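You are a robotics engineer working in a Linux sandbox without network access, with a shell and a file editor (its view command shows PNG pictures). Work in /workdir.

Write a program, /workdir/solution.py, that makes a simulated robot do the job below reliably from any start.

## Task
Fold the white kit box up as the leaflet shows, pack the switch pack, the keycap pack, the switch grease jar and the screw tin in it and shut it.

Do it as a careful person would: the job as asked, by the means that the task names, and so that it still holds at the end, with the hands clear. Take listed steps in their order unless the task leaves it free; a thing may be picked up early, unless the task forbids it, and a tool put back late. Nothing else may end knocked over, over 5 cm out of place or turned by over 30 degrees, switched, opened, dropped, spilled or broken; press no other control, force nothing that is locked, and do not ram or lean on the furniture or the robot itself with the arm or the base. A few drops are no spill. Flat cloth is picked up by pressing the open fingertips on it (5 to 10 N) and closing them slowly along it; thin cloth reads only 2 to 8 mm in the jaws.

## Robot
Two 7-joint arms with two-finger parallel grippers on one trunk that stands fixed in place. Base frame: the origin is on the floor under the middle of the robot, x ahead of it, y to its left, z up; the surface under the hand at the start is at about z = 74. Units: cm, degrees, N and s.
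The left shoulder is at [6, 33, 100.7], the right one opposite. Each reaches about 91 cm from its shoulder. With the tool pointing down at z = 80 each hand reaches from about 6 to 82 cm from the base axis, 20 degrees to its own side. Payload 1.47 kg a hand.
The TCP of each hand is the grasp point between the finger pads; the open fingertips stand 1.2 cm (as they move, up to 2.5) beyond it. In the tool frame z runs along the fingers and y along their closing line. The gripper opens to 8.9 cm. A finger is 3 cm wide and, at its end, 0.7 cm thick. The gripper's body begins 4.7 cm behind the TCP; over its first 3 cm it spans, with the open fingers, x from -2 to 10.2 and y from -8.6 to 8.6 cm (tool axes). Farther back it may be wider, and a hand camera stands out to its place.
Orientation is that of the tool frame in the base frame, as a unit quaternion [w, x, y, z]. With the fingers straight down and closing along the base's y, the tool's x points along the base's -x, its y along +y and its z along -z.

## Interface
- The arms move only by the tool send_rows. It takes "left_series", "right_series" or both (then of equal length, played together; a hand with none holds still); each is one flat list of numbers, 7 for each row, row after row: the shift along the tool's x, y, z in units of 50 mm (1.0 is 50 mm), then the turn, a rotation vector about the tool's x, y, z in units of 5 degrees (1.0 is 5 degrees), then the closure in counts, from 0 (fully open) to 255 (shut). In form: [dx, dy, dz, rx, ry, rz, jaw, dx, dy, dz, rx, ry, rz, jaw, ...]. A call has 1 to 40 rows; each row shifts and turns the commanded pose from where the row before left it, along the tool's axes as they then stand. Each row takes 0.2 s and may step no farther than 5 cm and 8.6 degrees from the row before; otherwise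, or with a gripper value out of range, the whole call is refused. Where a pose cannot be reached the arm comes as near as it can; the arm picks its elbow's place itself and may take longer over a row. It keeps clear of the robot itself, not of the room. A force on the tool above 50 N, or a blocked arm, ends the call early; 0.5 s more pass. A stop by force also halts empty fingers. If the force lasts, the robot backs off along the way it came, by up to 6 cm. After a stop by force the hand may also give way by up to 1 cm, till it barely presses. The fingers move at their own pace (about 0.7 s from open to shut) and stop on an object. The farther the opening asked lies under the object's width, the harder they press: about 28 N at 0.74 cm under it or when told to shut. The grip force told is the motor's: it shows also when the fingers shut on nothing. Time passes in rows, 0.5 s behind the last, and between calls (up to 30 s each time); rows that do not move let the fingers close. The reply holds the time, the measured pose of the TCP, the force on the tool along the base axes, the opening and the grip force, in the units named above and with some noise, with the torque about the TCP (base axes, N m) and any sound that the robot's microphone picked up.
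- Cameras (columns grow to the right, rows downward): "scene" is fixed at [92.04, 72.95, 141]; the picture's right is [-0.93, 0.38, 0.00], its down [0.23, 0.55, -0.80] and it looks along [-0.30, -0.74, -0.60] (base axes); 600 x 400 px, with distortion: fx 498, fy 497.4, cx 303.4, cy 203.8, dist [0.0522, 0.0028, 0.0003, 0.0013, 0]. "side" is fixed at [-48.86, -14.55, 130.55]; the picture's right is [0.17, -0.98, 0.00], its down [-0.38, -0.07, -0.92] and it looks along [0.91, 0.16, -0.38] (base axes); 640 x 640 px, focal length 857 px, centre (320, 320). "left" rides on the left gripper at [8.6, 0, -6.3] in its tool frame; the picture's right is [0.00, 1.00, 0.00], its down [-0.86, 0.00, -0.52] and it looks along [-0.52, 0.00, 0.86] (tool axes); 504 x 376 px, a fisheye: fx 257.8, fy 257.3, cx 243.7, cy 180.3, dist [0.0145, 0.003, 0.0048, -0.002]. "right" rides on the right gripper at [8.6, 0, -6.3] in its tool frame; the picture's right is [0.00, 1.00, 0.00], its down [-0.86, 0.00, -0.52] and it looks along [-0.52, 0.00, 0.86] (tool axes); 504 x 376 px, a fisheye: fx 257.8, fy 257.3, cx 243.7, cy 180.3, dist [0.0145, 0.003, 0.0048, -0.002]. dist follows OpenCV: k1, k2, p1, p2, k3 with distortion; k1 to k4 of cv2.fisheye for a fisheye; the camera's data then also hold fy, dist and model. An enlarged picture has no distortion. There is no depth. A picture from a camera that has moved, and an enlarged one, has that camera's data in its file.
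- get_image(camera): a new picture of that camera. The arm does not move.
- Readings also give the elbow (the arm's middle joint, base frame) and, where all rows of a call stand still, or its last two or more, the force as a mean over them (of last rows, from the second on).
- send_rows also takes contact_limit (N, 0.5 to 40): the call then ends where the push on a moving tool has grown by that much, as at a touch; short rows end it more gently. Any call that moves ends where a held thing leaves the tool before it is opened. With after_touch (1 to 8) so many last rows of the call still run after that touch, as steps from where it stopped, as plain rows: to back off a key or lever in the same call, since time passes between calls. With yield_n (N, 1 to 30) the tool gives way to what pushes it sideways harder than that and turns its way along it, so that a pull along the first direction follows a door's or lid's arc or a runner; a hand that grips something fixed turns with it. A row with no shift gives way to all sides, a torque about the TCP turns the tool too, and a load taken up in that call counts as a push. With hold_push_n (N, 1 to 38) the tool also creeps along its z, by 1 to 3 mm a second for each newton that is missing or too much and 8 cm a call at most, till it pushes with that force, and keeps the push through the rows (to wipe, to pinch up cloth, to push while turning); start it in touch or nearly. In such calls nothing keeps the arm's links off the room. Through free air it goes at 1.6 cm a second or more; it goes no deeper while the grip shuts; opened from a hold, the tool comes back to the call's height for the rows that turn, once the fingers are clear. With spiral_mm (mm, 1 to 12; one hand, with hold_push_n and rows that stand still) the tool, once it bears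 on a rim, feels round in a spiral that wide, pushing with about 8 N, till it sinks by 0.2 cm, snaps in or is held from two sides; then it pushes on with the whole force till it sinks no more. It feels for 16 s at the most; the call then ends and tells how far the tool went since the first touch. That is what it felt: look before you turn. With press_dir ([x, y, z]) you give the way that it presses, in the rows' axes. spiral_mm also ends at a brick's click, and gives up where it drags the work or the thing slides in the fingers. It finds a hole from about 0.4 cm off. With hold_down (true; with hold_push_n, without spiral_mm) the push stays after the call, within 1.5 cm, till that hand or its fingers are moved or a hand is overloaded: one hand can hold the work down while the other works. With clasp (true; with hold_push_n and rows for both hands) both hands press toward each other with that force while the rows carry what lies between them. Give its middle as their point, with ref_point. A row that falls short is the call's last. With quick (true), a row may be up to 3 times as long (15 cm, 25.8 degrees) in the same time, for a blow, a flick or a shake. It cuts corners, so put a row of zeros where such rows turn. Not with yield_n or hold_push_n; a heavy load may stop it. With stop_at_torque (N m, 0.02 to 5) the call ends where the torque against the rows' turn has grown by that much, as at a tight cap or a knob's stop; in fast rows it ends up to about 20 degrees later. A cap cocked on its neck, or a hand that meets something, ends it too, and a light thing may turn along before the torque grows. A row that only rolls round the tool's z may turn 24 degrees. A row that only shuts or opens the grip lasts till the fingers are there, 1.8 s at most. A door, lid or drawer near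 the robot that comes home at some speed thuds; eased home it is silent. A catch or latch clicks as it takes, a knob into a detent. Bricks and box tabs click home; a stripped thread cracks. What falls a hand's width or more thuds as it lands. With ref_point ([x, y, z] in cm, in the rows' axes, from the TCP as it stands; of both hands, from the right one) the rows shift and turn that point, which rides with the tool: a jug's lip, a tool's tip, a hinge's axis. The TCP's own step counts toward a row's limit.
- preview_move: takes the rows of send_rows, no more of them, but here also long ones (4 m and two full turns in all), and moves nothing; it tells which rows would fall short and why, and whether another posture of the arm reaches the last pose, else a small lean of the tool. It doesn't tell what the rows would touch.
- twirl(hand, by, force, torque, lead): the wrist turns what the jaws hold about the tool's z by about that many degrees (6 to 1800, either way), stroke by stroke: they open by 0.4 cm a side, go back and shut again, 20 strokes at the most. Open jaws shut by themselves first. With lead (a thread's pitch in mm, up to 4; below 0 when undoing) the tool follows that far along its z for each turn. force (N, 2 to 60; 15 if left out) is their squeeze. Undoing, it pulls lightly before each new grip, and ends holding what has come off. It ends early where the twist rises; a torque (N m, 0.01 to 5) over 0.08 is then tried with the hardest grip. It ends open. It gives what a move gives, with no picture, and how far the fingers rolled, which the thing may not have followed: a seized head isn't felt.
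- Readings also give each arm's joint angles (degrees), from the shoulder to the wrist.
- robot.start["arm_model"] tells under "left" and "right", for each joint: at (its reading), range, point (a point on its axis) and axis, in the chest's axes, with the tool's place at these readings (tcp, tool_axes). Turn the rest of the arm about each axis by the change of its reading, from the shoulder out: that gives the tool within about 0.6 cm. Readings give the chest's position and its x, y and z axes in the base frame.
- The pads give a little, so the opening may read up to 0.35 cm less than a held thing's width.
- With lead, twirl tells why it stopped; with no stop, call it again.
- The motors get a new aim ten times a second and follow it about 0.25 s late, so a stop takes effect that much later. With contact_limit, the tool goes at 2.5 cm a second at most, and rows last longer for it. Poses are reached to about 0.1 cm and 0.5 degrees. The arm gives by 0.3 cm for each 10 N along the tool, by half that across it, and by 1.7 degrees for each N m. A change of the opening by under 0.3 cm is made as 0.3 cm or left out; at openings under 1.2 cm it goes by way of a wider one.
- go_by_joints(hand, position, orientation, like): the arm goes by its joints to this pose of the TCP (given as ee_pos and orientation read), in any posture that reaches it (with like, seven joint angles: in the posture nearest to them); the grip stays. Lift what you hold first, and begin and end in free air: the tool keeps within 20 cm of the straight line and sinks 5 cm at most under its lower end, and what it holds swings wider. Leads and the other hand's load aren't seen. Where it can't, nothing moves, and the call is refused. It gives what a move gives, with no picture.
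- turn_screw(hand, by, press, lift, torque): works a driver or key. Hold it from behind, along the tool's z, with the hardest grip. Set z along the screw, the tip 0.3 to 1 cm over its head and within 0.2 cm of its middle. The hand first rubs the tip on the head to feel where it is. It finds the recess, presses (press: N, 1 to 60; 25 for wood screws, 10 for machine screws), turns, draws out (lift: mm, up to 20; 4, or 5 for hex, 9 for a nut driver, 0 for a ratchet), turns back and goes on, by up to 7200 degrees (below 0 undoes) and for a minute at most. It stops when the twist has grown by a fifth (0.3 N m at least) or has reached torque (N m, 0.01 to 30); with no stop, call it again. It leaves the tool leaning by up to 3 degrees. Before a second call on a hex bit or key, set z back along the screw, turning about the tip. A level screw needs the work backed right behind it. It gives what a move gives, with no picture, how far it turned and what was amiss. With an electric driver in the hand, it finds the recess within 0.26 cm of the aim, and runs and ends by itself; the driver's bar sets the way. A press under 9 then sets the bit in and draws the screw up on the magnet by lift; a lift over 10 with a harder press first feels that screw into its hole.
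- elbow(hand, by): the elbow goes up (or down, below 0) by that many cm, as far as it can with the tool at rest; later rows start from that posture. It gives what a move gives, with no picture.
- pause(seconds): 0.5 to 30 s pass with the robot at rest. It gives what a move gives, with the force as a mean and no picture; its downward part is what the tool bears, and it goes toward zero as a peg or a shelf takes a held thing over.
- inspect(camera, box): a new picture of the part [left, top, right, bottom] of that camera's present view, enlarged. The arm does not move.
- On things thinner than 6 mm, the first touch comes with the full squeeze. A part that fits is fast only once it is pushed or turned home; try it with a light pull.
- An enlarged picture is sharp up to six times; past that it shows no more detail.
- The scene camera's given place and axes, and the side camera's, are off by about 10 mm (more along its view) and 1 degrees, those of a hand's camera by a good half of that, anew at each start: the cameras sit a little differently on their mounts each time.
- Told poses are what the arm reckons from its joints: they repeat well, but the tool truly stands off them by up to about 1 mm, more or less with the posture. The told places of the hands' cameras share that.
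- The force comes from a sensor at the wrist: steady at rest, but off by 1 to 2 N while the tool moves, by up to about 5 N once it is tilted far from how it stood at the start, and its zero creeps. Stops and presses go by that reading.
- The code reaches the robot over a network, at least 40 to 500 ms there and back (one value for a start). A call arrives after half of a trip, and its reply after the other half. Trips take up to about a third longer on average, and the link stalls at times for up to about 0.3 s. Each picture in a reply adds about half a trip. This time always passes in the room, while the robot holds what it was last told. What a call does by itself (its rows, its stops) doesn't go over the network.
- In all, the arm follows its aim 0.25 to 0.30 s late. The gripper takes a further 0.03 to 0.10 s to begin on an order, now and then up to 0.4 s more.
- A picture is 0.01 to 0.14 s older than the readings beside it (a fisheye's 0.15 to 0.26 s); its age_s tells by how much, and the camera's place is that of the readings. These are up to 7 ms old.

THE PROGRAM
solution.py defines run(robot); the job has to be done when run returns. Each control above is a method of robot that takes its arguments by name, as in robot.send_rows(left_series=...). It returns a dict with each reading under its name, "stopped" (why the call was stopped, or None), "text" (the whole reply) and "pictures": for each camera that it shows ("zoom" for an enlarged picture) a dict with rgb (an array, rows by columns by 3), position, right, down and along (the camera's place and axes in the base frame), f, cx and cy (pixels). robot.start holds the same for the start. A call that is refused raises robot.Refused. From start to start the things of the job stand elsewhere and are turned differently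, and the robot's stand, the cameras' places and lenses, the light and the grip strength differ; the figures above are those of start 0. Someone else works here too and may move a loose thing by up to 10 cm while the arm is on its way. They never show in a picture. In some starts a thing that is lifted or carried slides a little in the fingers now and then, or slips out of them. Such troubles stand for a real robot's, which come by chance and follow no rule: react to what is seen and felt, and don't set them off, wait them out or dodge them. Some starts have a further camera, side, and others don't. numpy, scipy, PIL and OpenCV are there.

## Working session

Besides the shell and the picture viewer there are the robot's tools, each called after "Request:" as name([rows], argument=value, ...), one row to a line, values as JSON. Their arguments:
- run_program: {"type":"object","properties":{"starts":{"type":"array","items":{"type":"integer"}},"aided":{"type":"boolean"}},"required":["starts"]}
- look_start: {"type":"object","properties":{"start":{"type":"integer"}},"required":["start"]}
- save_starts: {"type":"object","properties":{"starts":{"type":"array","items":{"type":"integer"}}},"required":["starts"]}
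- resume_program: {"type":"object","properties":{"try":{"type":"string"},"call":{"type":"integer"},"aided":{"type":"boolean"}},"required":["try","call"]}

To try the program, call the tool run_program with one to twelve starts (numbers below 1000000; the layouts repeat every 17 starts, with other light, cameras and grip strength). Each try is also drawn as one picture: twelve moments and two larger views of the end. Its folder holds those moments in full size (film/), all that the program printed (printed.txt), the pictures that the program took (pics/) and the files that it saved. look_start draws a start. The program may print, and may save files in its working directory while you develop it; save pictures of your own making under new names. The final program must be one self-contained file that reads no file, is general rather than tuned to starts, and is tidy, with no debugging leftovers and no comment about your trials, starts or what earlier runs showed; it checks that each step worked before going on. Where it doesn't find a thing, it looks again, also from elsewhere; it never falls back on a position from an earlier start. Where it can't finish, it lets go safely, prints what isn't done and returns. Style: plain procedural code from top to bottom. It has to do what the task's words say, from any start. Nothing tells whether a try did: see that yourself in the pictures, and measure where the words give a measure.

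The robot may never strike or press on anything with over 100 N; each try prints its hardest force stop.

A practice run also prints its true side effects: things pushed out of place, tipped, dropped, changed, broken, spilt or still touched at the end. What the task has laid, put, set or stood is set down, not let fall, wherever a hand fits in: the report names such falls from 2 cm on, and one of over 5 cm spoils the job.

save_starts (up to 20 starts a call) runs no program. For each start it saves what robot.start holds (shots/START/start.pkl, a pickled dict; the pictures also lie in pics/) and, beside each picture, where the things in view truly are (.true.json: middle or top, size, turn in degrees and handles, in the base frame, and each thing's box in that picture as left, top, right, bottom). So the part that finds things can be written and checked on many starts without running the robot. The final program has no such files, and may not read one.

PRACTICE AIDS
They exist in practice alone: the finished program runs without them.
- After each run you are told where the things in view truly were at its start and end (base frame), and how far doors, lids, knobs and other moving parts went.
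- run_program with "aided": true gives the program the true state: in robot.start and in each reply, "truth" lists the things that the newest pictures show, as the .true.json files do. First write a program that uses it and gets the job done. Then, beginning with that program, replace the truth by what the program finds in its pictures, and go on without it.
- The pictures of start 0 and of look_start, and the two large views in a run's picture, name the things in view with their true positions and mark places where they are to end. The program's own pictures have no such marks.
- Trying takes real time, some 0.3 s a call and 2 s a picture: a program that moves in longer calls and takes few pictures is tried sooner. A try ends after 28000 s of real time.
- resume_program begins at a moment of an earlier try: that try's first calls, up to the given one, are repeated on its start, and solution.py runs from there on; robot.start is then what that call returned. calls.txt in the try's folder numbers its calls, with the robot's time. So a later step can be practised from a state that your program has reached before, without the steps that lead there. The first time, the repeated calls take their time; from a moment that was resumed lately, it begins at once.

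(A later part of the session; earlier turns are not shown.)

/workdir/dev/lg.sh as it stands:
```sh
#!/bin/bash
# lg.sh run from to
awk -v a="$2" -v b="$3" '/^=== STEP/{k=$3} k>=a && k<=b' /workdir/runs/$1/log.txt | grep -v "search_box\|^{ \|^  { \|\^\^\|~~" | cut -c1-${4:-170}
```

```bash
cd /workdir; dev/lg.sh 063_start1 3 3 200 | head -120
```

```text
=== STEP 3 fold_front call 143 t 282.1
  fit 149 [[18, 33], [14, 15]] [  48.3   -13.92 -128.7 ] err(-0.02,-0.01,-0.3)
} bring_box  ->  call 149 t 288.0 lbe=68 lfe=67 ls=72 rbe=67 rfe~-38 rs=82
  fit 153 [[18, 32], [12, 17]] [  48.31  -13.93 -128.74] err(-0.02,-0.03,-0.3)
  bear right tip [-0.07  3.9   0.95] F [-0.98 -1.17 29.4 ] q [8.5, 33.9, 1.2, 104.5, 24.3, 63.4, 32.8]
  fit 159 [[14, 21]] [  48.36  -13.76 -128.94] err(0.14,0.04,-0.1)
} hold right 30 ->  call 159 t 301.8 lbe=68 lfe=67 ls=72 rbe=67 rfe~-38 rs=82
  >> 160 ['left hand out of reach, approached as far as the arm can: row 10 (row 10: the arm would meet the other arm; short by 2.3 cm and 3.0 degrees)']
  . 160 l 17 tip [10.57 -5.58 10.83] F [0.76 0.49 0.2 ] w 0.0 lbe=68 lfe=67 ls=72 rbe=67 rfe=-38 rs=82
  . 161 l 3 tip [10.54 -5.56 19.58] F [0.31 0.25 0.7 ] w 0.0 lbe=68 lfe=67 ls=72 rbe=67 rfe~-38 rs=82
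  } unfold_arm left ->  call 162 t 306.7 lbe=68 lfe=67 ls=72 rbe=67 rfe~-38 rs=82
  >> 163 ['left hand out of reach, approached as far as the arm can: row 3 (row 3: the arm would meet the other arm; short by 2.7 cm and 2.0 degrees)']
  . 163 l 12 tip [10.68 -5.58 19.48] F [0.48 0.52 0.8 ] w 0.0 lbe=68 lfe=67 ls=72 rbe=67 rfe~-38 rs=82
>> 164 ['left hand out of reach, approached as far as the arm can: row 2 (row 2: the arm would meet the other arm; short by 0.9 cm and 0.0 degrees)']
  fit 172 [[24, 33], [14, 15]] [  48.35  -13.95 -128.67] err(-0.01,-0.07,-0.3)
  bear right tip [-0.07  3.95  0.93] F [-1.09 -1.52 30.2 ] q [6.7, 34.1, 3.2, 104.3, 23.1, 63.2, 33.6]
  fit 178 [[14, 15]] [  48.41  -13.79 -128.93] err(0.15,-0.01,-0.1)
} hold right 30 ->  call 178 t 330.8 lbe=68 lfe=67 ls=72 rbe=67 rfe~-38 rs=82
  . 179 l 17 tip [16.16 -6.04  1.3 ] F [0.2  0.55 0.4 ] w 0.0 lbe=68 lfe=67 ls=72 rbe=67 rfe=-38 rs=82
  . 180 l 31 tip [ 5.91 -4.07  1.46] F [-0.61  0.28  0.9 ] w 0.0 lbe=68 lfe~67 ls=72 rbe=67 rfe=134 rs=85
  . 181 l 9 tip [ 7.79 -8.67  1.42] F [0.33 0.39 0.6 ] w 0.0 lbe=68 lfe~67 ls=72 rbe=67 rfe=72 rs=80
  . 182 l 4 tip [ 7.78 -8.72 12.36] F [0.27 0.47 0.  ] w 0.0 lbe=68 lfe=67 ls=72 rbe=67 rfe=69 rs=80
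  . 183 l 1 tip [ 7.81 -8.67 12.44] F [0.41 0.45 0.5 ] w 0.0 lbe=68 lfe=67 ls=72 rbe=67 rfe=69 rs=80
  angle 184 83 | lbe=68 lfe=67 ls=72 rbe=67 rfe=69 rs=80
  angle 184 66 | lbe=68 lfe=67 ls=72 rbe=67 rfe=69 rs=80
} fold_ear left right front ear 1 -> True call 184 t 346.6 lbe=68 lfe=67 ls=72 rbe=67 rfe=69 rs=80
  . 185 l 14 tip [ -2.02 -17.56  -0.6 ] F [0.44 0.09 0.6 ] w 0.0 lbe=68 lfe=67 ls=72 rbe=67 rfe~69 rs=80 | box[-0.1, 0.1] t0 wt[-11.0, 0.2] iw[-11.7, 0.2] h[-15.6, 0.2]
  . 186 l 9 tip [ -1.98 -16.77  -0.59] F [0.08 0.06 0.6 ] w 0.0 lbe=68 lfe=67 ls=72 rbe=67 rfe~69 rs=80 | box[0.0, 0.1] t0 wt[-11.0, 0.2] iw[-11.7, 0.2] h[-15.6, 0.2]
  . 187 l 40 tip [-2.13 -3.11  5.86] F [ 0.59 -0.42  9.  ] w 0.0 fw=92 iw=14 lbe=68 lfe=109 ls=82 rbe=67 rfe=109 rs=82 wt=61 | box[0.0, 0.1] t0 wt[-6.0, 4.9] iw[-5.4, 5.2] h[-1.5, 6.0]
  . 188 l 1 tip [-2.13 -3.11  5.81] F [0.66 0.14 8.4 ] w 0.0 fw=92 iw=14 lbe=68 lfe=109 ls=82 rbe=67 rfe=109 rs=82 wt=63 | box[0.0, 0.1] t0 wt[-6.0, 4.9] iw[-5.4, 5.2] h[-1.5, 5.9]
  . 189 l 11 tip [-2.1  -5.62  5.78] F [0.48 1.8  6.6 ] w 4.65 fw=92 iw=14 lbe=68 lfe=108 ls=83 rbe=67 rfe=108 rs=83 wt=66 | box[0.0, 0.1] t0 wt[-6.0, 4.9] iw[-5.4, 5.2] h[-1.6, 5.8]
  . 190 l 4 tip [-2.13 -4.96  4.16] F [0.98 1.17 4.7 ] w 4.48 fw=88 iw=13 lbe=68 lfe=92 ls=89 rbe=67 rfe=92 rs=89 wt=91 | box[0.0, 0.1] t0 wt[-6.3, 4.9] iw[-5.6, 5.0] h[-1.8, 4.2]
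  . 191 l 3 tip [-2.13 -4.65  3.65] F [ 0.58 -1.2   9.  ] w 4.09 fw=88 iw=14 lbe=68 lfe=90 ls=90 rbe=67 rfe=90 rs=90 wt=98 | box[0.0, 0.1] t0 wt[-6.4, 4.9] iw[-5.8, 4.9] h[-2.1, 3.6]
  . 192 l 5 tip [-2.13 -4.93  3.  ] F [-0.7  -8.25 16.4 ] w 3.08 fw=90 iw=39 lbe=68 lfe=90 ls=90 rbe=67 rfe=90 rs=90 wt=98 | box[0.0, 0.1] t0 wt[-6.3, 4.9] iw[-5.5, 4.9] h[-2.8, 2.0]
  . 193 l 4 tip [-2.11 -5.37  2.52] F [-0.9  -5.59 15.3 ] w 1.96 fw=90 iw=58 lbe=68 lfe=90 ls=90 rbe=67 rfe=90 rs=90 wt=98 | box[0.0, 0.1] t0 wt[-6.2, 4.9] iw[-5.5, 4.8] h[-3.9, 1.2]
  . 194 l 4 tip [-2.11 -5.41  2.52] F [-0.41 -1.73 14.9 ] w 1.93 fw=90 iw=60 lbe=68 lfe=90 ls=90 rbe=67 rfe=90 rs=90 wt=98 | box[0.0, 0.1] t0 wt[-6.2, 4.9] iw[-5.5, 4.9] h[-4.0, 1.2]
} roll_front_wall  -> True call 194 t 371.5 fw=90 iw=60 lbe=68 lfe=90 ls=90 rbe=67 rfe=90 rs=90 wt=98
  . 195 l 2 tip [-2.11 -5.42  2.54] F [ 1.09 -1.69  0.8 ] w 1.93 fw=90 iw=60 lbe=68 lfe=90 ls=90 rbe=67 rfe=90 rs=90 wt=98
  . 196 l 3 tip [-2.11 -5.42  2.7 ] F [ 0.28 -3.87  2.1 ] w 1.88 fw=90 iw=61 lbe=68 lfe=90 ls=90 rbe=67 rfe=90 rs=90 wt=97
  . 197 l 5 tip [-2.1  -5.44  2.8 ] F [ 0.42 -4.53  3.4 ] w 1.85 fw=90 iw=61 lbe=68 lfe=90 ls=90 rbe=67 rfe=90 rs=90 wt=97
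  . 198 l 5 tip [-2.15 -5.47  2.95] F [-0.44 -7.14  5.4 ] w 1.79 fw=90 iw=62 lbe=68 lfe=90 ls=90 rbe=67 rfe=90 rs=90 wt=96
  . 199 l 5 tip [-2.12 -5.47  2.98] F [-0.2  -6.31  6.8 ] w 1.76 fw=90 iw=62 lbe=68 lfe=90 ls=90 rbe=67 rfe=90 rs=90 wt=96
  . 200 l 5 tip [-2.16 -5.47  3.09] F [-0.94 -7.79  8.2 ] w 1.71 fw=90 iw=62 lbe=68 lfe=90 ls=90 rbe=67 rfe=90 rs=90 wt=96
  . 201 l 5 tip [-2.14 -5.45  3.13] F [ 0.74 -6.84  7.7 ] w 1.71 fw=90 iw=62 lbe=68 lfe=90 ls=90 rbe=67 rfe=90 rs=90 wt=96
  . 202 l 5 tip [-2.17 -5.48  3.21] F [-1.08 -8.42  9.9 ] w 1.68 fw=90 iw=64 lbe=68 lfe=90 ls=90 rbe=67 rfe=90 rs=90 wt=94
  . 203 l 5 tip [-2.14 -5.46  3.26] F [ 0.28 -8.36  9.9 ] w 1.65 fw=90 iw=65 lbe=68 lfe=90 ls=90 rbe=67 rfe=90 rs=90 wt=94
  . 204 l 5 tip [-2.18 -5.5   3.34] F [-1.26 -9.46 12.  ] w 1.6 fw=90 iw=68 lbe=68 lfe=90 ls=90 rbe=67 rfe=90 rs=90 wt=91
  . 205 l 5 tip [-2.12 -5.49  3.36] F [-0.34 -8.21 11.7 ] w 1.6 fw=90 iw=68 lbe=68 lfe=90 ls=89 rbe=67 rfe=90 rs=90 wt=91
  . 206 l 5 tip [-2.15 -5.48  3.44] F [-1.17 -8.62 12.6 ] w 1.57 fw=90 iw=69 lbe=68 lfe=90 ls=89 rbe=67 rfe=90 rs=90 wt=90
  . 207 l 5 tip [-2.13 -5.46  3.45] F [-0.51 -9.12 13.2 ] w 1.57 fw=90 iw=69 lbe=68 lfe=90 ls=89 rbe=67 rfe=90 rs=90 wt=90
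  . 208 l 5 tip [-2.16 -5.48  3.49] F [-1.65 -9.78 14.4 ] w 1.57 fw=90 iw=69 lbe=68 lfe=90 ls=89 rbe=67 rfe=90 rs=90 wt=90
  . 209 l 5 tip [-2.13 -5.46  3.48] F [-0.97 -9.36 13.8 ] w 1.51 fw=90 iw=69 lbe=68 lfe=90 ls=89 rbe=67 rfe=90 rs=90 wt=90
  . 210 l 2 tip [-2.13 -5.48  3.38] F [-1.42 -7.67 14.1 ] w 1.51 fw=90 iw=69 lbe=68 lfe=90 ls=89 rbe=67 rfe=90 rs=90 wt=90
  . 211 l 2 tip [-2.13 -5.48  3.38] F [-1.36 -7.75 14.1 ] w 1.51 fw=90 iw=69 lbe=68 lfe=90 ls=89 rbe=67 rfe=90 rs=90 wt=90
} lock_front_wall  -> False call 211 t 396.9 fw=90 iw=69 lbe=68 lfe=90 ls=89 rbe=67 rfe=90 rs=90 wt=90
  . 212 l 2 tip [-2.13 -5.58  3.44] F [-0.17 -1.55  0.2 ] w 1.48 fw=89 iw=70 lbe=68 lfe=90 ls=89 rbe=67 rfe=90 rs=90 wt=91
  . 213 l 3 tip [-2.17 -5.58  3.61] F [-0.87 -3.39  1.8 ] w 1.48 bw=1 fw=89 iw=70 lbe=68 lfe=90 ls=89 rbe=67 rfe=90 rs=89 wt=91
  . 214 l 5 tip [-2.12 -5.61  3.71] F [ 0.47 -4.11  2.3 ] w 1.4 bw=1 fw=89 iw=70 lbe=68 lfe=90 ls=89 rbe=67 rfe=90 rs=89 wt=91
  . 215 l 5 tip [-2.15 -5.6   3.85] F [-0.44 -5.86  5.8 ] w 1.37 bw=1 fw=90 iw=75 lbe=68 lfe=90 ls=89 rbe=67 rfe=90 rs=89 wt=87
  . 216 l 5 tip [-2.1  -5.61  3.93] F [ 0.16 -4.36  5.7 ] w 1.32 bw=1 fw=90 iw=75 lbe=68 lfe=90 ls=89 rbe=67 rfe=90 rs=89 wt=87
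  . 217 l 5 tip [-2.16 -5.59  4.07] F [-1.28 -5.76  8.6 ] w 1.29 bw=1 fw=90 iw=78 lbe=68 lfe=90 ls=89 rbe=67 rfe=90 rs=89 wt=84
  . 218 l 5 tip [-2.11 -5.58  4.1 ] F [ 0.1 -6.2  9.4] w 1.29 bw=1 fw=90 iw=78 lbe=68 lfe=90 ls=89 rbe=67 rfe=90 rs=89 wt=84
  . 219 l 5 tip [-2.15 -5.57  4.18] F [-1.4  -6.89 10.2 ] w 1.23 bw=1 fw=90 iw=78 lbe=68 lfe=90 ls=89 rbe=67 rfe=90 rs=89 wt=84
  . 220 l 5 tip [-2.13 -5.59  4.2 ] F [ 0.52 -5.61  9.9 ] w 1.23 bw=1 fw=90 iw=78 lbe=68 lfe=90 ls=89 rbe=67 rfe=90 rs=89 wt=84
  . 221 l 5 tip [-2.13 -5.58  4.27] F [-1.37 -5.33 10.4 ] w 1.23 bw=1 fw=90 iw=78 lbe=68 lfe=90 ls=89 rbe=67 rfe=90 rs=89 wt=84
  . 222 l 5 tip [-2.1  -5.6   4.29] F [-0.26 -6.87 12.  ] w 1.2 bw=1 fw=90 iw=78 lbe=68 lfe=90 ls=89 rbe=67 rfe=90 rs=89 wt=84
  . 223 l 5 tip [-2.13 -5.61  4.34] F [-1.64 -6.43 12.4 ] w 1.2 bw=1 fw=90 iw=78 lbe=68 lfe=90 ls=89 rbe=67 rfe=90 rs=89 wt=84
  . 224 l 5 tip [-2.08 -5.59  4.36] F [-0.48 -6.92 12.  ] w 1.2 bw=1 fw=90 iw=78 lbe=68 lfe=90 ls=89 rbe=67 rfe=90 rs=89 wt=84
  . 225 l 5 tip [-2.12 -5.59  4.4 ] F [-1.26 -6.9  12.7 ] w 1.2 bw=1 fw=90 iw=78 lbe=68 lfe=90 ls=89 rbe=67 rfe=90 rs=89 wt=84
  . 226 l 5 tip [-2.07 -5.58  4.4 ] F [-0.15 -7.17 13.  ] w 1.2 bw=1 fw=90 iw=78 lbe=68 lfe=90 ls=89 rbe=67 rfe=90 rs=89 wt=84
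  . 227 l 2 tip [-2.1  -5.58  4.3 ] F [-1.4  -6.25 13.2 ] w 1.15 bw=1 fw=90 iw=78 lbe=68 lfe=90 ls=89 rbe=67 rfe=90 rs=89 wt=84
  . 228 l 2 tip [-2.09 -5.58  4.3 ] F [-1.47 -6.17 13.1 ] w 1.15 bw=1 fw=90 iw=78 lbe=68 lfe=90 ls=89 rbe=67 rfe=90 rs=89 wt=84
} lock_front_wall  -> False call 228 t 421.7 bw=1 fw=90 iw=78 lbe=68 lfe=90 ls=89 rbe=67 rfe=90 rs=89 wt=84
  fit 240 [[22, 32], [14, 17]] [  48.42  -14.09 -128.56] err(-0.13,0.01,-0.4)
  bear right tip [0.01 3.89 0.96] F [-1.94 -0.78 28.2 ] q [5.5, 34.1, 4.6, 104.4, 21.9, 63.0, 34.2]
  fit 246 [[14, 18]] [  48.49  -14.12 -128.47] err(-0.10,-0.06,-0.5)
} hold right 30 ->  call 246 t 449.7 fw=50 iw=45 lbe=68 lfe=80 ls=82 rbe=67 rfe=82 rs=84 wt~56
  . 247 l 16 tip [ -1.85 -17.63  -0.56] F [-0.2   0.09  0.9 ] w 0.0 fw=50 iw=45 lbe=68 lfe=80 ls=82 rbe=67 rfe~82 rs=84 wt=56 | box[0.0, 0.1] t0 wt[-9.2, 3.8] iw[-9.0, 4.5] h[-5.6, 6.3]
  . 248 l 1 tip [ -2.01 -17.49  -0.64] F [-0.86 -0.05  0.8 ] w 0.0 fw=50 iw=45 lbe=68 lfe=80 ls=82 rbe=67 rfe~82 rs=84 wt=56 | box[0.0, 0.1] t0 wt[-9.2, 3.8] iw[-9.0, 4.5] h[-5.6, 6.3]
  . 249 l 9 tip [ -2.03 -16.21  -0.54] F [-0.22 -0.05  0.8 ] w 0.0 fw=50 iw=45 lbe=68 lfe=80 ls=82 rbe=67 rfe~82 rs=84 wt=56 | box[0.0, 0.1] t0 wt[-9.2, 3.8] iw[-9.0, 4.5] h[-5.6, 6.3]
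  . 250 l 40 tip [-2.1  -3.33  5.13] F [-0.41  0.19  0.7 ] w 0.0 fw=50 iw=45 lbe=68 lfe=80 ls=82 rbe=67 rfe=82 rs=84 wt=56 | box[0.0, 0.1] t0 wt[-9.2, 3.8] iw[-9.0, 4.5] h[-5.6, 6.3]
  . 251 l 1 tip [-2.09 -3.34  5.13] F [-0.33  0.25  0.7 ] w 0.0 fw=50 iw=45 lbe=68 lfe=80 ls=82 rbe=67 rfe=82 rs=84 wt=56 | box[0.0, 0.1] t0 wt[-9.2, 3.8] iw[-9.0, 4.5] h[-5.6, 6.3]
} roll_front_wall  -> False call 251 t 466.2 fw=50 iw=45 lbe=68 lfe=80 ls=82 rbe=67 rfe=82 rs=84 wt=56
  fit 260 [[20, 33], [13, 17]] [  48.44  -14.08 -128.64] err(-0.10,-0.01,-0.4)
  bear right tip [0.01 4.01 0.94] F [-2.22 -1.39 28.  ] q [4.4, 34.2, 5.7, 104.4, 21.3, 62.7, 34.6]
  fit 266 [[14, 19]] [  48.45  -14.02 -128.62] err(-0.05,0.03,-0.4)
} hold right 30 ->  call 266 t 490.1 fw=50 iw=45 lbe=68 lfe=80 ls=82 rbe=67 rfe=82 rs=84 wt~56
  . 267 l 16 tip [ -2.11 -17.52  -0.79] F [-0.36 -0.03  0.9 ] w 0.0 fw=50 iw=45 lbe=68 lfe=80 ls=82 rbe=67 rfe~82 rs=84 wt=56 | box[-0.0, 0.1] t0 wt[-9.2, 3.8] iw[-9.0, 4.5] h[-5.6, 6.3]
  . 268 l 1 tip [ -1.99 -17.49  -0.52] F [-0.37 -0.17  1.  ] w 0.0 fw=50 iw=45 lbe=68 lfe=80 ls=82 rbe=67 rfe~82 rs=84 wt=56 | box[-0.0, 0.1] t0 wt[-9.2, 3.8] iw[-9.0, 4.5] h[-5.6, 6.3]
  . 269 l 9 tip [ -1.98 -16.25  -0.62] F [-0.64  0.    0.9 ] w 0.0 fw=50 iw=45 lbe=68 lfe=80 ls=82 rbe=67 rfe~82 rs=84 wt=56 | box[-0.0, 0.1] t0 wt[-9.2, 3.8] iw[-9.0, 4.5] h[-5.6, 6.3]
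  . 270 l 40 tip [-1.9  -3.39  5.16] F [-0.37  0.47  0.8 ] w 0.0 fw=50 iw=45 lbe=68 lfe=80 ls=82 rbe=67 rfe=82 rs=84 wt=56 | box[-0.0, 0.1] t0 wt[-9.2, 3.8] iw[-9.0, 4.5] h[-5.6, 6.3]
  . 271 l 1 tip [-1.9  -3.39  5.15] F [-0.5   0.62  0.9 ] w 0.0 fw=50 iw=45 lbe=68 lfe=80 ls=82 rbe=67 rfe=82 rs=84 wt=56 | box[0.1, 0.1] t0 wt[-9.2, 3.8] iw[-9.0, 4.5] h[-5.6, 6.3]
} roll_front_wall  -> False call 271 t 506.6 fw=50 iw=45 lbe=68 lfe=80 ls=82 rbe=67 rfe=82 rs=84 wt=56
  fit 280 [[21, 33], [14, 20]] [  48.49  -14.08 -128.8 ] err(0.01,0.02,-0.2)
  bear right tip [-0.03  4.05  0.93] F [-1.42 -1.27 30.1 ] q [3.7, 34.3, 6.6, 104.3, 20.8, 62.6, 35.1]
  fit 285 [[14, 19]] [  48.47  -13.92 -128.99] err(0.12,0.13,-0.0)
} hold right 30 ->  call 285 t 529.9 fw=50 iw=45 lbe=68 lfe=80 ls=82 rbe=67 rfe=82 rs=84 wt~56
  . 286 l 16 tip [ -2.08 -17.6   -0.69] F [-0.48  0.12  1.1 ] w 0.0 fw=50 iw=45 lbe=68 lfe=80 ls=82 rbe=67 rfe~82 rs=84 wt=56 | box[0.0, 0.1] t0 wt[-9.2, 3.8] iw[-9.1, 4.5] h[-5.6, 6.4]
  . 287 l 10 tip [ -1.96 -16.21  -0.56] F [-0.34  0.11  1.  ] w 0.0 fw=50 iw=45 lbe=68 lfe=80 ls=81 rbe=67 rfe~82 rs=84 wt=56 | box[0.0, 0.1] t0 wt[-9.2, 3.8] iw[-9.1, 4.5] h[-5.6, 6.4]
  . 288 l 40 tip [-1.96 -3.37  5.14] F [-0.39  0.33  0.9 ] w 0.0 fw=50 iw=45 lbe=68 lfe=80 ls=81 rbe=67 rfe=82 rs=84 wt=56 | box[0.0, 0.1] t0 wt[-9.2, 3.8] iw[-9.1, 4.5] h[-5.6, 6.4]
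  . 289 l 1 tip [-1.94 -3.37  5.14] F [-0.45  0.4   0.9 ] w 0.0 fw=50 iw=45 lbe=68 lfe=80 ls=81 rbe=67 rfe=82 rs=84 wt=56 | box[0.0, 0.1] t0 wt[-9.2, 3.8] iw[-9.1, 4.5] h[-5.6, 6.4]
} roll_front_wall  -> False call 289 t 545.7 fw=50 iw=45 lbe=68 lfe=80 ls=81 rbe=67 rfe=82 rs=84 wt=56

    exec(name+'()' if name.isidentifier() else name,globals())
  File "<string>", line 1, in <module>
  File "solution.py", line 946, in fold_front
    while_held((np.array([0, 4, CARD]), leaning(V, 30), V, 30), (fold_ear, "left", "right front ear"),
               (fold_front_wall, "left", "front wall"))
  File "solution.py", line 633, in while_held
    raise Stuck(f"the {name} did not stay as it was folded")
<run_path>.Stuck: the front wall did not stay as it was folded

END {'calls': 293, 'pics': 42} t 553.1 real 888 fw=50 iw=45 lbe=68 lfe=80 ls=81 rbe=67 rfe=82 rs=84 wt~56
```

```bash
cd /workdir; for r in 063_start13 063_start4 060_start6 060_start4; do echo "#### $r"; dev/lg.sh $r 3 3 250 | awk '/fold_ear left right front ear . -> /{p=1} p' | sed 's/lbe[=~][0-9-]* //; s/rbe[=~][0-9-]* //; s/| box[^t]*t[0-9]* //' | cut -c1-170 | head -32; done
```

```text
#### 063_start13
} fold_ear left right front ear 0 -> True call 175 t 336.1 lfe=68 ls=80 rfe=51 rs=84
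  . 176 l 14 tip [ -1.98 -17.47  -0.6 ] F [ 0.11 -0.17 -0.6 ] w 0.0 lfe=68 ls=80 rfe~51 rs=84 wt[-10.1, 0.2] iw[-10.8, 0.2] h[-14.7, 0.2]
  . 177 l 1 tip [ -1.96 -17.56  -0.57] F [ 0.31 -0.27 -0.3 ] w 0.0 lfe=68 ls=80 rfe~51 rs=84 wt[-10.1, 0.2] iw[-10.8, 0.2] h[-14.7, 0.2]
  . 178 l 9 tip [ -1.92 -16.38  -0.64] F [-0.51 -2.28 -0.8 ] w 0.0 lfe=68 ls=80 rfe~51 rs=84 wt[-10.1, 0.2] iw[-10.8, 0.2] h[-14.7, 0.2]
  . 179 l 40 tip [-2.14 -3.08  5.66] F [-0.98  0.91  5.  ] w 0.0 fw=79 iw=14 lfe=90 ls=86 rfe=88 rs=87 wt=82 wt[-6.3, 4.9] iw[-5.6, 5.1] h[-1.7, 5.5]
  . 180 l 1 tip [-2.14 -3.09  5.65] F [-0.92  0.82  4.7 ] w 0.0 fw=79 iw=13 lfe=90 ls=86 rfe=88 rs=87 wt=82 wt[-6.3, 4.9] iw[-5.6, 5.1] h[-1.7, 5.5]
  . 181 l 11 tip [-2.1  -5.66  5.57] F [0.02 0.5  3.  ] w 4.64 fw=76 iw=9 lfe=88 ls=88 rfe=88 rs=88 wt=90 wt[-6.4, 4.8] iw[-5.8, 5.0] h[-2.0, 5.3]
  . 182 l 4 tip [-2.09 -4.57  4.54] F [-0.46  2.1   7.7 ] w 4.56 fw=79 iw=11 lfe=89 ls=90 rfe=89 rs=90 wt=94 wt[-6.2, 4.9] iw[-5.6, 4.9] h[-1.7, 4.7]
  . 183 l 3 tip [-2.07 -4.48  4.15] F [-3.03 -6.04 18.1 ] w 4.35 fw=80 iw=29 lfe=89 ls=90 rfe=89 rs=90 wt=85 wt[-6.2, 4.9] iw[-5.5, 5.1] h[-1.7, 4.1]
  >> 184 ['stopped in row 5 (left hand): the held thing left the tool; the commanded pose is now the measured one']
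  . 184 l 5 tip [-2.03 -4.41  2.63] F [-0.06  0.8   1.  ] w 2.92 fw=88 iw=45 lfe=90 ls=90 rfe=90 rs=90 wt=97 wt[-5.5, 4.9] iw[-4.8, 4.9] h[-2.3, 1.8]
  >> 185 ['stopped in row 1 (left hand): the held thing left the tool; the commanded pose is now the measured one']
  . 185 l 1 tip [-2.01 -4.68  2.3 ] F [0.41 4.02 0.4 ] w 2.84 fw=88 iw=54 lfe=90 ls=90 rfe=90 rs=90 wt=97 wt[-5.5, 4.9] iw[-4.8, 4.9] h[-2.8, 1.5]
  . 186 l 1 tip [-2.02 -4.95  2.15] F [0.22 3.77 4.  ] w 2.84 fw=89 iw=59 lfe=90 ls=90 rfe=90 rs=90 wt=98 wt[-5.5, 4.9] iw[-4.8, 4.9] h[-3.2, 1.3]
  . 187 l 4 tip [-1.99 -4.78  2.08] F [ 1.51 12.38  4.6 ] w 2.24 fw=89 iw=62 lfe=90 ls=90 rfe=90 rs=90 wt=97 wt[-5.5, 4.9] iw[-4.8, 4.9] h[-3.3, 1.2]
  . 188 l 4 tip [-2.   -4.89  2.08] F [ 2.16 14.63  4.8 ] w 2.19 fw=89 iw=63 lfe=90 ls=90 rfe=90 rs=90 wt=96 wt[-5.6, 4.9] iw[-5.0, 4.9] h[-3.5, 1.2]
} roll_front_wall  -> True call 188 t 366.1 fw=89 iw=63 lfe=90 ls=90 rfe=90 rs=90 wt=96
  . 189 l 2 tip [-2.03 -4.94  2.11] F [ 1.4  8.8 -2.7] w 2.19 fw=89 iw=63 lfe=90 ls=90 rfe=90 rs=90 wt=96
  . 190 l 3 tip [-2.03 -4.97  2.31] F [-0.54  4.71  1.  ] w 2.19 fw=89 iw=64 lfe=90 ls=90 rfe=90 rs=90 wt=96
  . 191 l 5 tip [-1.88 -5.16  2.33] F [1.37 2.26 1.9 ] w 1.89 fw=89 iw=78 lfe=90 ls=90 rfe=90 rs=90 wt=86
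  . 192 l 5 tip [-1.96 -5.15  2.66] F [-0.87  0.74  7.6 ] w 1.84 fw=89 iw=78 lfe=90 ls=90 rfe=90 rs=90 wt=86
  . 193 l 5 tip [-1.89 -5.29  2.44] F [2.39 2.71 3.  ] w 1.6 fw=89 iw=93 lfe=90 ls=90 rfe=90 rs=90 wt=77
  . 194 l 5 tip [-1.96 -5.28  2.66] F [-0.71  1.94  6.2 ] w 1.63 fw=89 iw=93 lfe=90 ls=90 rfe=90 rs=90 wt=77
  . 195 l 5 tip [-1.89 -5.35  2.35] F [ 3.06  5.82 -0.2 ] w 1.51 fw=89 iw=98 lfe=90 ls=90 rfe=90 rs=90 wt=73
  . 196 l 5 tip [-1.97 -5.37  2.58] F [-0.94  3.35  4.8 ] w 1.51 fw=89 iw=99 lfe=90 ls=90 rfe=90 rs=90 wt=73
  . 197 l 5 tip [-1.93 -5.56  2.26] F [0.95 2.34 0.3 ] w 1.04 fw=90 iw=109 lfe=90 ls=90 rfe=90 rs=90 wt=71
  >> 198 ['heard: click, click']
  . 198 l 5 tip [-2.11 -5.55  2.35] F [-1.76  5.09  1.3 ] w 1.09 fw=90 iw=100 lfe=90 ls=90 rfe=90 rs=90 wt=81
  . 199 l 5 tip [-2.11 -5.63  2.1 ] F [ 1.66  7.53 -3.8 ] w 1.04 fw=90 iw=100 lfe=90 ls=90 rfe=90 rs=90 wt=81
  . 200 l 5 tip [-2.25 -5.66  2.26] F [-3.38  3.75  0.7 ] w 1.04 fw=90 iw=100 lfe=90 ls=90 rfe=90 rs=90 wt=81
  . 201 l 5 tip [-2.14 -5.69  2.05] F [ 0.45  6.47 -4.1 ] w 1.04 fw=90 iw=100 lfe=90 ls=90 rfe=90 rs=90 wt=81
  . 202 l 5 tip [-2.28 -5.69  2.22] F [-3.47  3.69  1.1 ] w 1.04 fw=90 iw=100 lfe=90 ls=90 rfe=90 rs=90 wt=81
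#### 063_start4
} fold_ear left right front ear 0 -> True call 229 t 477.9 lfe=69 ls=81 rfe=68 rs=83
  . 230 l 14 tip [ -1.95 -17.58  -0.43] F [-0.17 -0.41 -0.4 ] w 0.0 lfe=69 ls=81 rfe~68 rs=83 wt[-11.1, 0.2] iw[-11.7, 0.2] h[-15.7, 0.2]
  >> 231 ['left hand out of reach, approached as far as the arm can: row 1 (row 1: joint 7 at its end (1 is at the shoulder); short by 0.3 cm and 1.0 degrees)']
  . 231 l 1 tip [ -1.96 -17.58  -0.42] F [ 0.05 -0.36 -0.4 ] w 0.0 lfe=69 ls=81 rfe~68 rs=83 wt[-11.1, 0.2] iw[-11.7, 0.2] h[-15.7, 0.2]
  . 232 l 9 tip [ -2.06 -16.75  -0.59] F [-0.11 -0.63 -0.4 ] w 0.0 lfe=69 ls=81 rfe~68 rs=83 wt[-11.0, 0.2] iw[-11.7, 0.2] h[-15.7, 0.1]
  . 233 l 40 tip [-1.93 -3.03  5.66] F [0.53 0.46 4.7 ] w 0.0 fw=90 iw=14 lfe=100 ls=85 rfe=97 rs=86 wt=70 wt[-6.2, 5.0] iw[-5.6, 5.2] h[-1.7, 5.6]
  . 234 l 1 tip [-1.92 -3.04  5.65] F [0.52 0.32 4.5 ] w 0.0 fw=90 iw=13 lfe=100 ls=85 rfe=97 rs=86 wt=71 wt[-6.2, 5.0] iw[-5.6, 5.2] h[-1.7, 5.6]
  . 235 l 11 tip [-1.94 -5.71  5.59] F [0.95 0.43 3.3 ] w 4.6 fw=86 iw=10 lfe=91 ls=87 rfe=90 rs=88 wt=80 wt[-6.5, 4.9] iw[-5.8, 5.1] h[-1.9, 5.4]
  . 236 l 4 tip [-1.91 -4.93  4.19] F [0.51 0.18 3.8 ] w 4.36 fw=89 iw=10 lfe=92 ls=90 rfe=92 rs=90 wt=95 wt[-6.2, 4.9] iw[-5.6, 4.9] h[-1.8, 3.9]
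  . 237 l 3 tip [-1.94 -4.54  3.58] F [ 0.17 -0.65  8.1 ] w 4.0 fw=89 iw=17 lfe=90 ls=90 rfe=90 rs=90 wt=98 wt[-6.3, 4.9] iw[-5.7, 4.9] h[-2.1, 3.3]
  . 238 l 5 tip [-1.94 -4.93  2.45] F [ 0.24 -2.85  6.7 ] w 2.88 fw=90 iw=45 lfe=90 ls=90 rfe=90 rs=90 wt=98 wt[-6.2, 4.9] iw[-5.5, 4.9] h[-3.1, 1.8]
  . 239 l 4 tip [-1.93 -5.26  2.06] F [-0.14 -1.05  8.2 ] w 2.11 fw=90 iw=60 lfe=90 ls=90 rfe=90 rs=90 wt=97 wt[-6.2, 4.9] iw[-5.5, 4.9] h[-4.0, 1.2]
  . 240 l 4 tip [-1.93 -5.38  2.06] F [-0.14  1.07  9.2 ] w 2.05 fw=89 iw=63 lfe=90 ls=90 rfe=90 rs=90 wt=96 wt[-6.3, 4.9] iw[-5.7, 4.9] h[-4.1, 1.2]
} roll_front_wall  -> True call 240 t 506.8 fw=89 iw=63 lfe=90 ls=90 rfe=90 rs=90 wt=96
  . 241 l 2 tip [-1.94 -5.38  2.11] F [ 0.62 -2.38  0.6 ] w 2.05 fw=89 iw=63 lfe=90 ls=90 rfe=90 rs=90 wt=96
  . 242 l 3 tip [-1.96 -5.38  2.25] F [ 0.   -6.38  3.2 ] w 2.0 bw=1 fw=89 iw=66 lfe=90 ls=90 rfe=90 rs=90 wt=94
  . 243 l 5 tip [-1.93 -5.39  2.33] F [ 1.33 -5.62  4.8 ] w 1.96 bw=1 fw=90 iw=69 lfe=90 ls=90 rfe=90 rs=90 wt=91
  . 244 l 5 tip [-1.99 -5.42  2.44] F [-0.67 -6.97  8.4 ] w 1.87 bw=1 fw=90 iw=72 lfe=90 ls=90 rfe=90 rs=90 wt=89
  . 245 l 5 tip [-1.94 -5.39  2.49] F [ 1.21 -5.32  6.  ] w 1.87 bw=1 fw=90 iw=73 lfe=90 ls=89 rfe=90 rs=90 wt=88
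  . 246 l 5 tip [-2.   -5.44  2.54] F [-0.59 -6.76  8.2 ] w 1.8 bw=1 fw=90 iw=76 lfe=90 ls=89 rfe=90 rs=90 wt=86
  . 247 l 5 tip [-1.97 -5.42  2.58] F [ 1.01 -6.16  8.1 ] w 1.76 bw=1 fw=90 iw=79 lfe=90 ls=89 rfe=90 rs=90 wt=84
  . 248 l 5 tip [-2.   -5.51  2.6 ] F [-1.01 -7.8   9.5 ] w 1.61 bw=1 fw=90 iw=89 lfe=90 ls=89 rfe=90 rs=90 wt=77
  . 249 l 5 tip [-1.96 -5.53  2.62] F [ 0.93 -7.29 10.8 ] w 1.52 bw=1 fw=90 iw=93 lfe=90 ls=89 rfe=90 rs=90 wt=75
  . 250 l 5 tip [-1.99 -5.62  2.56] F [-1.49 -7.55 10.6 ] w 1.32 bw=1 fw=90 iw=102 lfe=90 ls=88 rfe=90 rs=90 wt=70
  . 251 l 5 tip [-1.97 -5.66  2.45] F [ 2.32 -4.62  5.  ] w 1.23 bw=1 fw=90 iw=104 lfe=90 ls=88 rfe=90 rs=90 wt=70
  . 252 l 5 tip [-2.03 -5.82  2.35] F [-1.26 -5.09  4.6 ] w 0.97 bw=1 fw=90 iw=110 lfe=90 ls=88 rfe=90 rs=90 wt=71
  . 253 l 2 tip [-1.98 -5.85  2.31] F [ 0.89 -2.68  3.9 ] w 0.92 bw=1 fw=90 iw=109 lfe=90 ls=88 rfe=90 rs=90 wt=72
  . 254 l 3 tip [-1.99 -5.84  2.31] F [ 1.86 -1.82 15.7 ] w 0.92 bw=1 fw=90 iw=108 lfe=90 ls=88 rfe=90 rs=90 wt=72
  . 255 l 3 tip [-1.98 -5.84  2.26] F [ 2.86  1.44 24.6 ] w 0.97 bw=1 fw=90 iw=105 lfe=90 ls=88 rfe=90 rs=90 wt=75
  >> 256 ['heard: click, click']
  . 256 l 3 tip [-1.98 -5.81  2.16] F [ 3.15  1.56 30.7 ] w 0.97 bw=1 fw=90 iw=100 lfe=90 ls=89 rfe=90 rs=90 wt=81
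  . 257 l 2 tip [-1.98 -5.82  2.16] F [-0.03  0.64 -1.8 ] w 0.97 bw=1 fw=90 iw=99 lfe=90 ls=89 rfe=90 rs=90 wt=81
#### 060_start6
} fold_ear left right front ear 0 -> True call 226 t 457.8 rs=73 lfe=72 ls=73 rfe=71
  . 227 l 14 tip [ -2.08 -17.43  -0.56] F [ 0.93 -0.47  0.2 ] w 0.0 rs=73 lfe=72 ls=73 rfe=71
  . 228 l 1 tip [ -2.03 -17.59  -0.65] F [ 0.72 -0.4   0.1 ] w 0.0 rs=73 lfe=72 ls=73 rfe=71
  . 229 l 9 tip [ -1.92 -16.74  -0.69] F [ 0.79 -0.33  0.1 ] w 0.0 rs=73 lfe=72 ls=73 wt=-1 rfe=71
  . 230 l 40 tip [-2.06 -3.04  6.14] F [-0.13 -2.62 13.  ] w 0.0 rs=75 lfe=121 fw=97 ls=75 wt=52 rfe=71 iw=14
  . 231 l 1 tip [-2.08 -3.02  6.06] F [ 0.19 -1.69 12.3 ] w 0.0 rs=75 lfe=122 fw=96 ls=76 wt=53 rfe=71 iw=14
  . 232 l 11 tip [-2.1  -5.68  5.79] F [0.49 0.09 5.7 ] w 4.75 rs=75 lfe=113 fw=92 ls=74 wt=55 rfe=113 iw=10
  . 233 l 4 tip [-2.05 -4.97  4.3 ] F [0.85 0.03 5.4 ] w 4.67 rs=75 lfe=106 fw=87 ls=76 wt=59 rfe=106 iw=10
  . 234 l 3 tip [-2.07 -4.72  3.43] F [ 0.13 -1.91  4.9 ] w 4.05 rs=75 lfe=109 fw=94 ls=77 wt=50 rfe=109 iw=7
  . 235 l 5 tip [-2.05 -4.75  3.17] F [-0.5  -6.95 20.4 ] w 3.97 rs=75 lfe=110 fw=94 ls=77 wt=52 rfe=110 iw=9
  . 236 l 4 tip [-2.04 -5.26  2.52] F [ 0.82 -3.8  15.9 ] w 3.32 rs=75 lfe=111 fw=92 ls=82 wt=64 rfe=111 iw=13
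  . 237 l 4 tip [-2.03 -5.32  2.52] F [ 0.86 -0.26 15.2 ] w 3.32 rs=75 lfe=110 fw=91 ls=82 wt=67 rfe=110 iw=11
} roll_front_wall  -> True call 237 t 487.4 rs=75 lfe=110 fw=91 ls=82 wt=67 rfe=110 iw=11
  . 238 l 2 tip [-2.05 -5.25  2.48] F [ 0.79 -9.53  3.7 ] w 3.32 rs=83 lfe=112 fw=92 ls=83 wt=67 rfe=112 iw=10
  . 239 l 3 tip [-2.11 -5.24  2.64] F [  0.11 -12.73   5.3 ] w 3.32 rs=83 lfe=111 fw=92 ls=83 wt=67 rfe=111 iw=10
  . 240 l 5 tip [-1.87 -5.22  2.69] F [  1.64 -12.12   5.4 ] w 3.27 rs=83 lfe=109 fw=92 ls=83 wt=66 rfe=109 iw=10
  . 241 l 5 tip [-2.16 -5.2   2.75] F [ -0.41 -12.11   6.5 ] w 3.27 rs=83 lfe=108 fw=92 ls=83 wt=66 rfe=108 iw=9
  . 242 l 5 tip [-1.87 -5.2   2.77] F [  2.67 -10.88   6.2 ] w 3.27 rs=83 lfe=107 fw=92 ls=83 wt=66 rfe=107 iw=10
  . 243 l 5 tip [-2.13 -5.19  2.79] F [ -0.18 -12.74   6.6 ] w 3.27 rs=83 lfe=106 fw=92 ls=83 wt=66 rfe=106 iw=10
  . 244 l 5 tip [-1.85 -5.2   2.8 ] F [  2.52 -10.61   6.3 ] w 3.27 rs=83 lfe=106 fw=92 ls=83 wt=65 rfe=106 iw=10
  . 245 l 5 tip [-2.15 -5.19  2.83] F [ -0.19 -12.46   7.  ] w 3.24 rs=83 lfe=105 fw=92 ls=83 wt=65 rfe=105 iw=9
  . 246 l 5 tip [-1.86 -5.16  2.82] F [  2.8  -10.74   6.4 ] w 3.24 rs=83 lfe=105 fw=92 ls=83 wt=65 rfe=105 iw=10
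  . 247 l 5 tip [-2.12 -5.15  2.86] F [ -1.21 -13.55   8.7 ] w 3.24 rs=83 lfe=105 fw=92 ls=83 wt=65 rfe=105 iw=9
  . 248 l 5 tip [-1.87 -5.14  2.84] F [  2.67 -10.88   6.5 ] w 3.24 rs=83 lfe=104 fw=92 ls=83 wt=65 rfe=104 iw=10
  . 249 l 5 tip [-2.11 -5.14  2.88] F [ -1.35 -13.55   8.4 ] w 3.24 rs=83 lfe=104 fw=92 ls=83 wt=65 rfe=104 iw=9
  . 250 l 5 tip [-1.84 -5.15  2.86] F [  3.85 -10.21   6.2 ] w 3.24 rs=83 lfe=104 fw=92 ls=83 wt=65 rfe=104 iw=10
  . 251 l 5 tip [-2.14 -5.12  2.89] F [ -0.87 -10.85   6.7 ] w 3.24 rs=83 lfe=104 fw=92 ls=83 wt=65 rfe=104 iw=9
  . 252 l 5 tip [-1.84 -5.12  2.85] F [  3.78 -10.28   6.3 ] w 3.24 rs=83 lfe=104 fw=92 ls=83 wt=65 rfe=104 iw=10
  . 253 l 2 tip [-2.04 -5.1   2.8 ] F [ 0.15 -9.62  6.7 ] w 3.24 rs=83 lfe=104 fw=92 ls=83 wt=65 rfe=104 iw=9
  . 254 l 2 tip [-2.04 -5.1   2.8 ] F [ 0.51 -9.82  6.4 ] w 3.24 rs=83 lfe=104 fw=92 ls=83 wt=65 rfe=104 iw=9
} lock_front_wall  -> False call 254 t 514.9 rs=83 lfe=104 fw=92 ls=83 wt=65 rfe=104 iw=9
  . 255 l 2 tip [-2.05 -5.09  2.81] F [ 0.73 -7.69  2.6 ] w 3.24 rs=83 lfe=104 fw=92 ls=83 wt=65 rfe=104 iw=9
#### 060_start4
} fold_ear left right front ear 0 -> True call 172 t 349.6 rs=73 rfe=72 ls=74 lfe=74
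  . 173 l 14 tip [ -2.03 -17.55  -0.39] F [-0.04 -0.56 -0.2 ] w 0.0 rs=73 rfe=72 ls=74 lfe=74
  >> 174 ['left hand out of reach, approached as far as the arm can: row 1 (row 1: joint 7 at its end (1 is at the shoulder); short by 0.5 cm and 1.0 degrees)']
  . 174 l 1 tip [ -2.05 -17.55  -0.38] F [-0.04 -0.56 -0.2 ] w 0.0 rs=73 rfe=72 ls=74 lfe=74
  . 175 l 9 tip [ -2.04 -16.68  -0.67] F [-0.03 -0.42 -0.3 ] w 0.0 rs=73 rfe=72 ls=74 wt=-1 lfe=74
  . 176 l 40 tip [-1.97 -2.95  5.9 ] F [-0.85  2.04  9.1 ] w 0.0 rs=80 fw=91 rfe=116 ls=81 wt=64 lfe=114 iw=14
  . 177 l 1 tip [-1.97 -2.97  5.88] F [-0.72  1.89  8.8 ] w 0.0 rs=80 fw=91 rfe=116 ls=81 wt=65 lfe=114 iw=14
  . 178 l 11 tip [-1.99 -5.62  5.82] F [-0.29  0.94  6.2 ] w 4.69 rs=82 fw=88 rfe=113 ls=83 wt=72 lfe=110 iw=12
  . 179 l 4 tip [-1.96 -4.86  4.33] F [0.19 0.7  6.2 ] w 4.49 rs=91 fw=90 rfe=104 ls=91 wt=89 lfe=104 iw=12
  . 180 l 3 tip [-1.96 -4.53  3.59] F [-0.51 -0.18  9.2 ] w 4.05 rs=92 fw=88 rfe=93 ls=92 wt=96 lfe=94 iw=19
  . 181 l 5 tip [-1.91 -4.91  2.38] F [ 0.05 -1.42  6.  ] w 2.79 rs=90 fw=90 rfe=90 ls=90 wt=98 lfe=90 iw=45
  . 182 l 4 tip [-1.94 -5.27  1.98] F [-0.02 -0.28  6.9 ] w 2.09 rs=90 fw=89 rfe=90 ls=90 wt=96 lfe=90 iw=62
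  . 183 l 4 tip [-1.96 -5.34  2.  ] F [0.98 5.11 6.4 ] w 2.0 rs=90 fw=89 rfe=90 ls=90 wt=94 lfe=90 iw=66
} roll_front_wall  -> True call 183 t 379.2 rs=90 fw=89 rfe=90 ls=90 wt=94 lfe=90 iw=66
  . 184 l 2 tip [-1.96 -5.32  2.14] F [ 1.88  0.58 -2.5 ] w 2.0 bw=1 rs=90 fw=89 rfe=90 ls=90 wt=94 lfe=90 iw=67
  . 185 l 3 tip [-1.94 -5.33  2.25] F [ 1.49 -3.08 -0.3 ] w 2.0 bw=1 rs=90 fw=89 rfe=90 ls=90 wt=93 lfe=90 iw=67
  . 186 l 5 tip [-1.94 -5.43  2.33] F [ 0.53 -4.71  1.9 ] w 1.85 bw=1 rs=89 fw=89 rfe=90 ls=89 wt=89 lfe=90 iw=74
  . 187 l 5 tip [-1.97 -5.42  2.42] F [-0.47 -4.93  4.4 ] w 1.8 bw=1 rs=89 fw=89 rfe=90 ls=89 wt=87 lfe=90 iw=76
  . 188 l 5 tip [-1.95 -5.47  2.52] F [ 1.76 -5.5   6.1 ] w 1.76 bw=1 rs=89 fw=89 rfe=90 ls=89 wt=86 lfe=90 iw=78
  . 189 l 5 tip [-1.98 -5.44  2.5 ] F [-0.76 -8.1   8.6 ] w 1.72 bw=1 rs=89 fw=89 rfe=90 ls=89 wt=84 lfe=90 iw=80
  . 190 l 5 tip [-1.94 -5.52  2.59] F [ 1.04 -6.66  8.5 ] w 1.43 bw=1 rs=88 fw=90 rfe=90 ls=88 wt=74 lfe=90 iw=95
  . 191 l 5 tip [-1.96 -5.69  2.49] F [-1.51 -6.63  8.3 ] w 1.12 bw=1 rs=88 fw=90 rfe=90 ls=88 wt=69 lfe=90 iw=107
  . 192 l 5 tip [-1.93 -5.8   2.39] F [ 2.87 -1.61  1.4 ] w 0.97 bw=1 rs=88 fw=90 rfe=90 ls=88 wt=71 lfe=90 iw=109
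  . 193 l 2 tip [-1.96 -5.78  2.37] F [ 0.27 -1.22  3.6 ] w 0.92 bw=1 rs=88 fw=90 rfe=90 ls=88 wt=72 lfe=90 iw=109
  . 194 l 3 tip [-1.96 -5.78  2.36] F [ 1.12  0.85 13.3 ] w 0.92 bw=1 rs=88 fw=90 rfe=90 ls=88 wt=72 lfe=90 iw=109
  . 195 l 3 tip [-1.96 -5.78  2.35] F [-0.32  1.58 23.6 ] w 0.92 bw=1 rs=88 fw=90 rfe=90 ls=88 wt=72 lfe=90 iw=108
  . 196 l 3 tip [-1.95 -5.78  2.33] F [ 0.21  3.1  29.  ] w 0.97 bw=1 rs=88 fw=90 rfe=90 ls=88 wt=74 lfe=90 iw=106
  >> 197 ['heard: click, click']
  . 197 l 3 tip [-1.96 -5.8   2.26] F [ 0.86  3.27 32.3 ] w 0.97 bw=1 rs=89 fw=90 rfe=90 ls=89 wt=80 lfe=90 iw=100
  . 198 l 2 tip [-1.96 -5.81  2.26] F [2.14 1.2  1.2 ] w 0.97 bw=1 rs=89 fw=90 rfe=90 ls=89 wt=81 lfe=90 iw=100
} lock_front_wall  -> True call 198 t 402.7 bw=1 rs=89 fw=90 rfe=90 ls=89 wt=81 lfe=90 iw=100
} unfold_arm left ->  call 204 t 414.9 bw=1 rs=89 fw=90 rfe=90 ls=89 wt=80 lfe=90 iw=99
```

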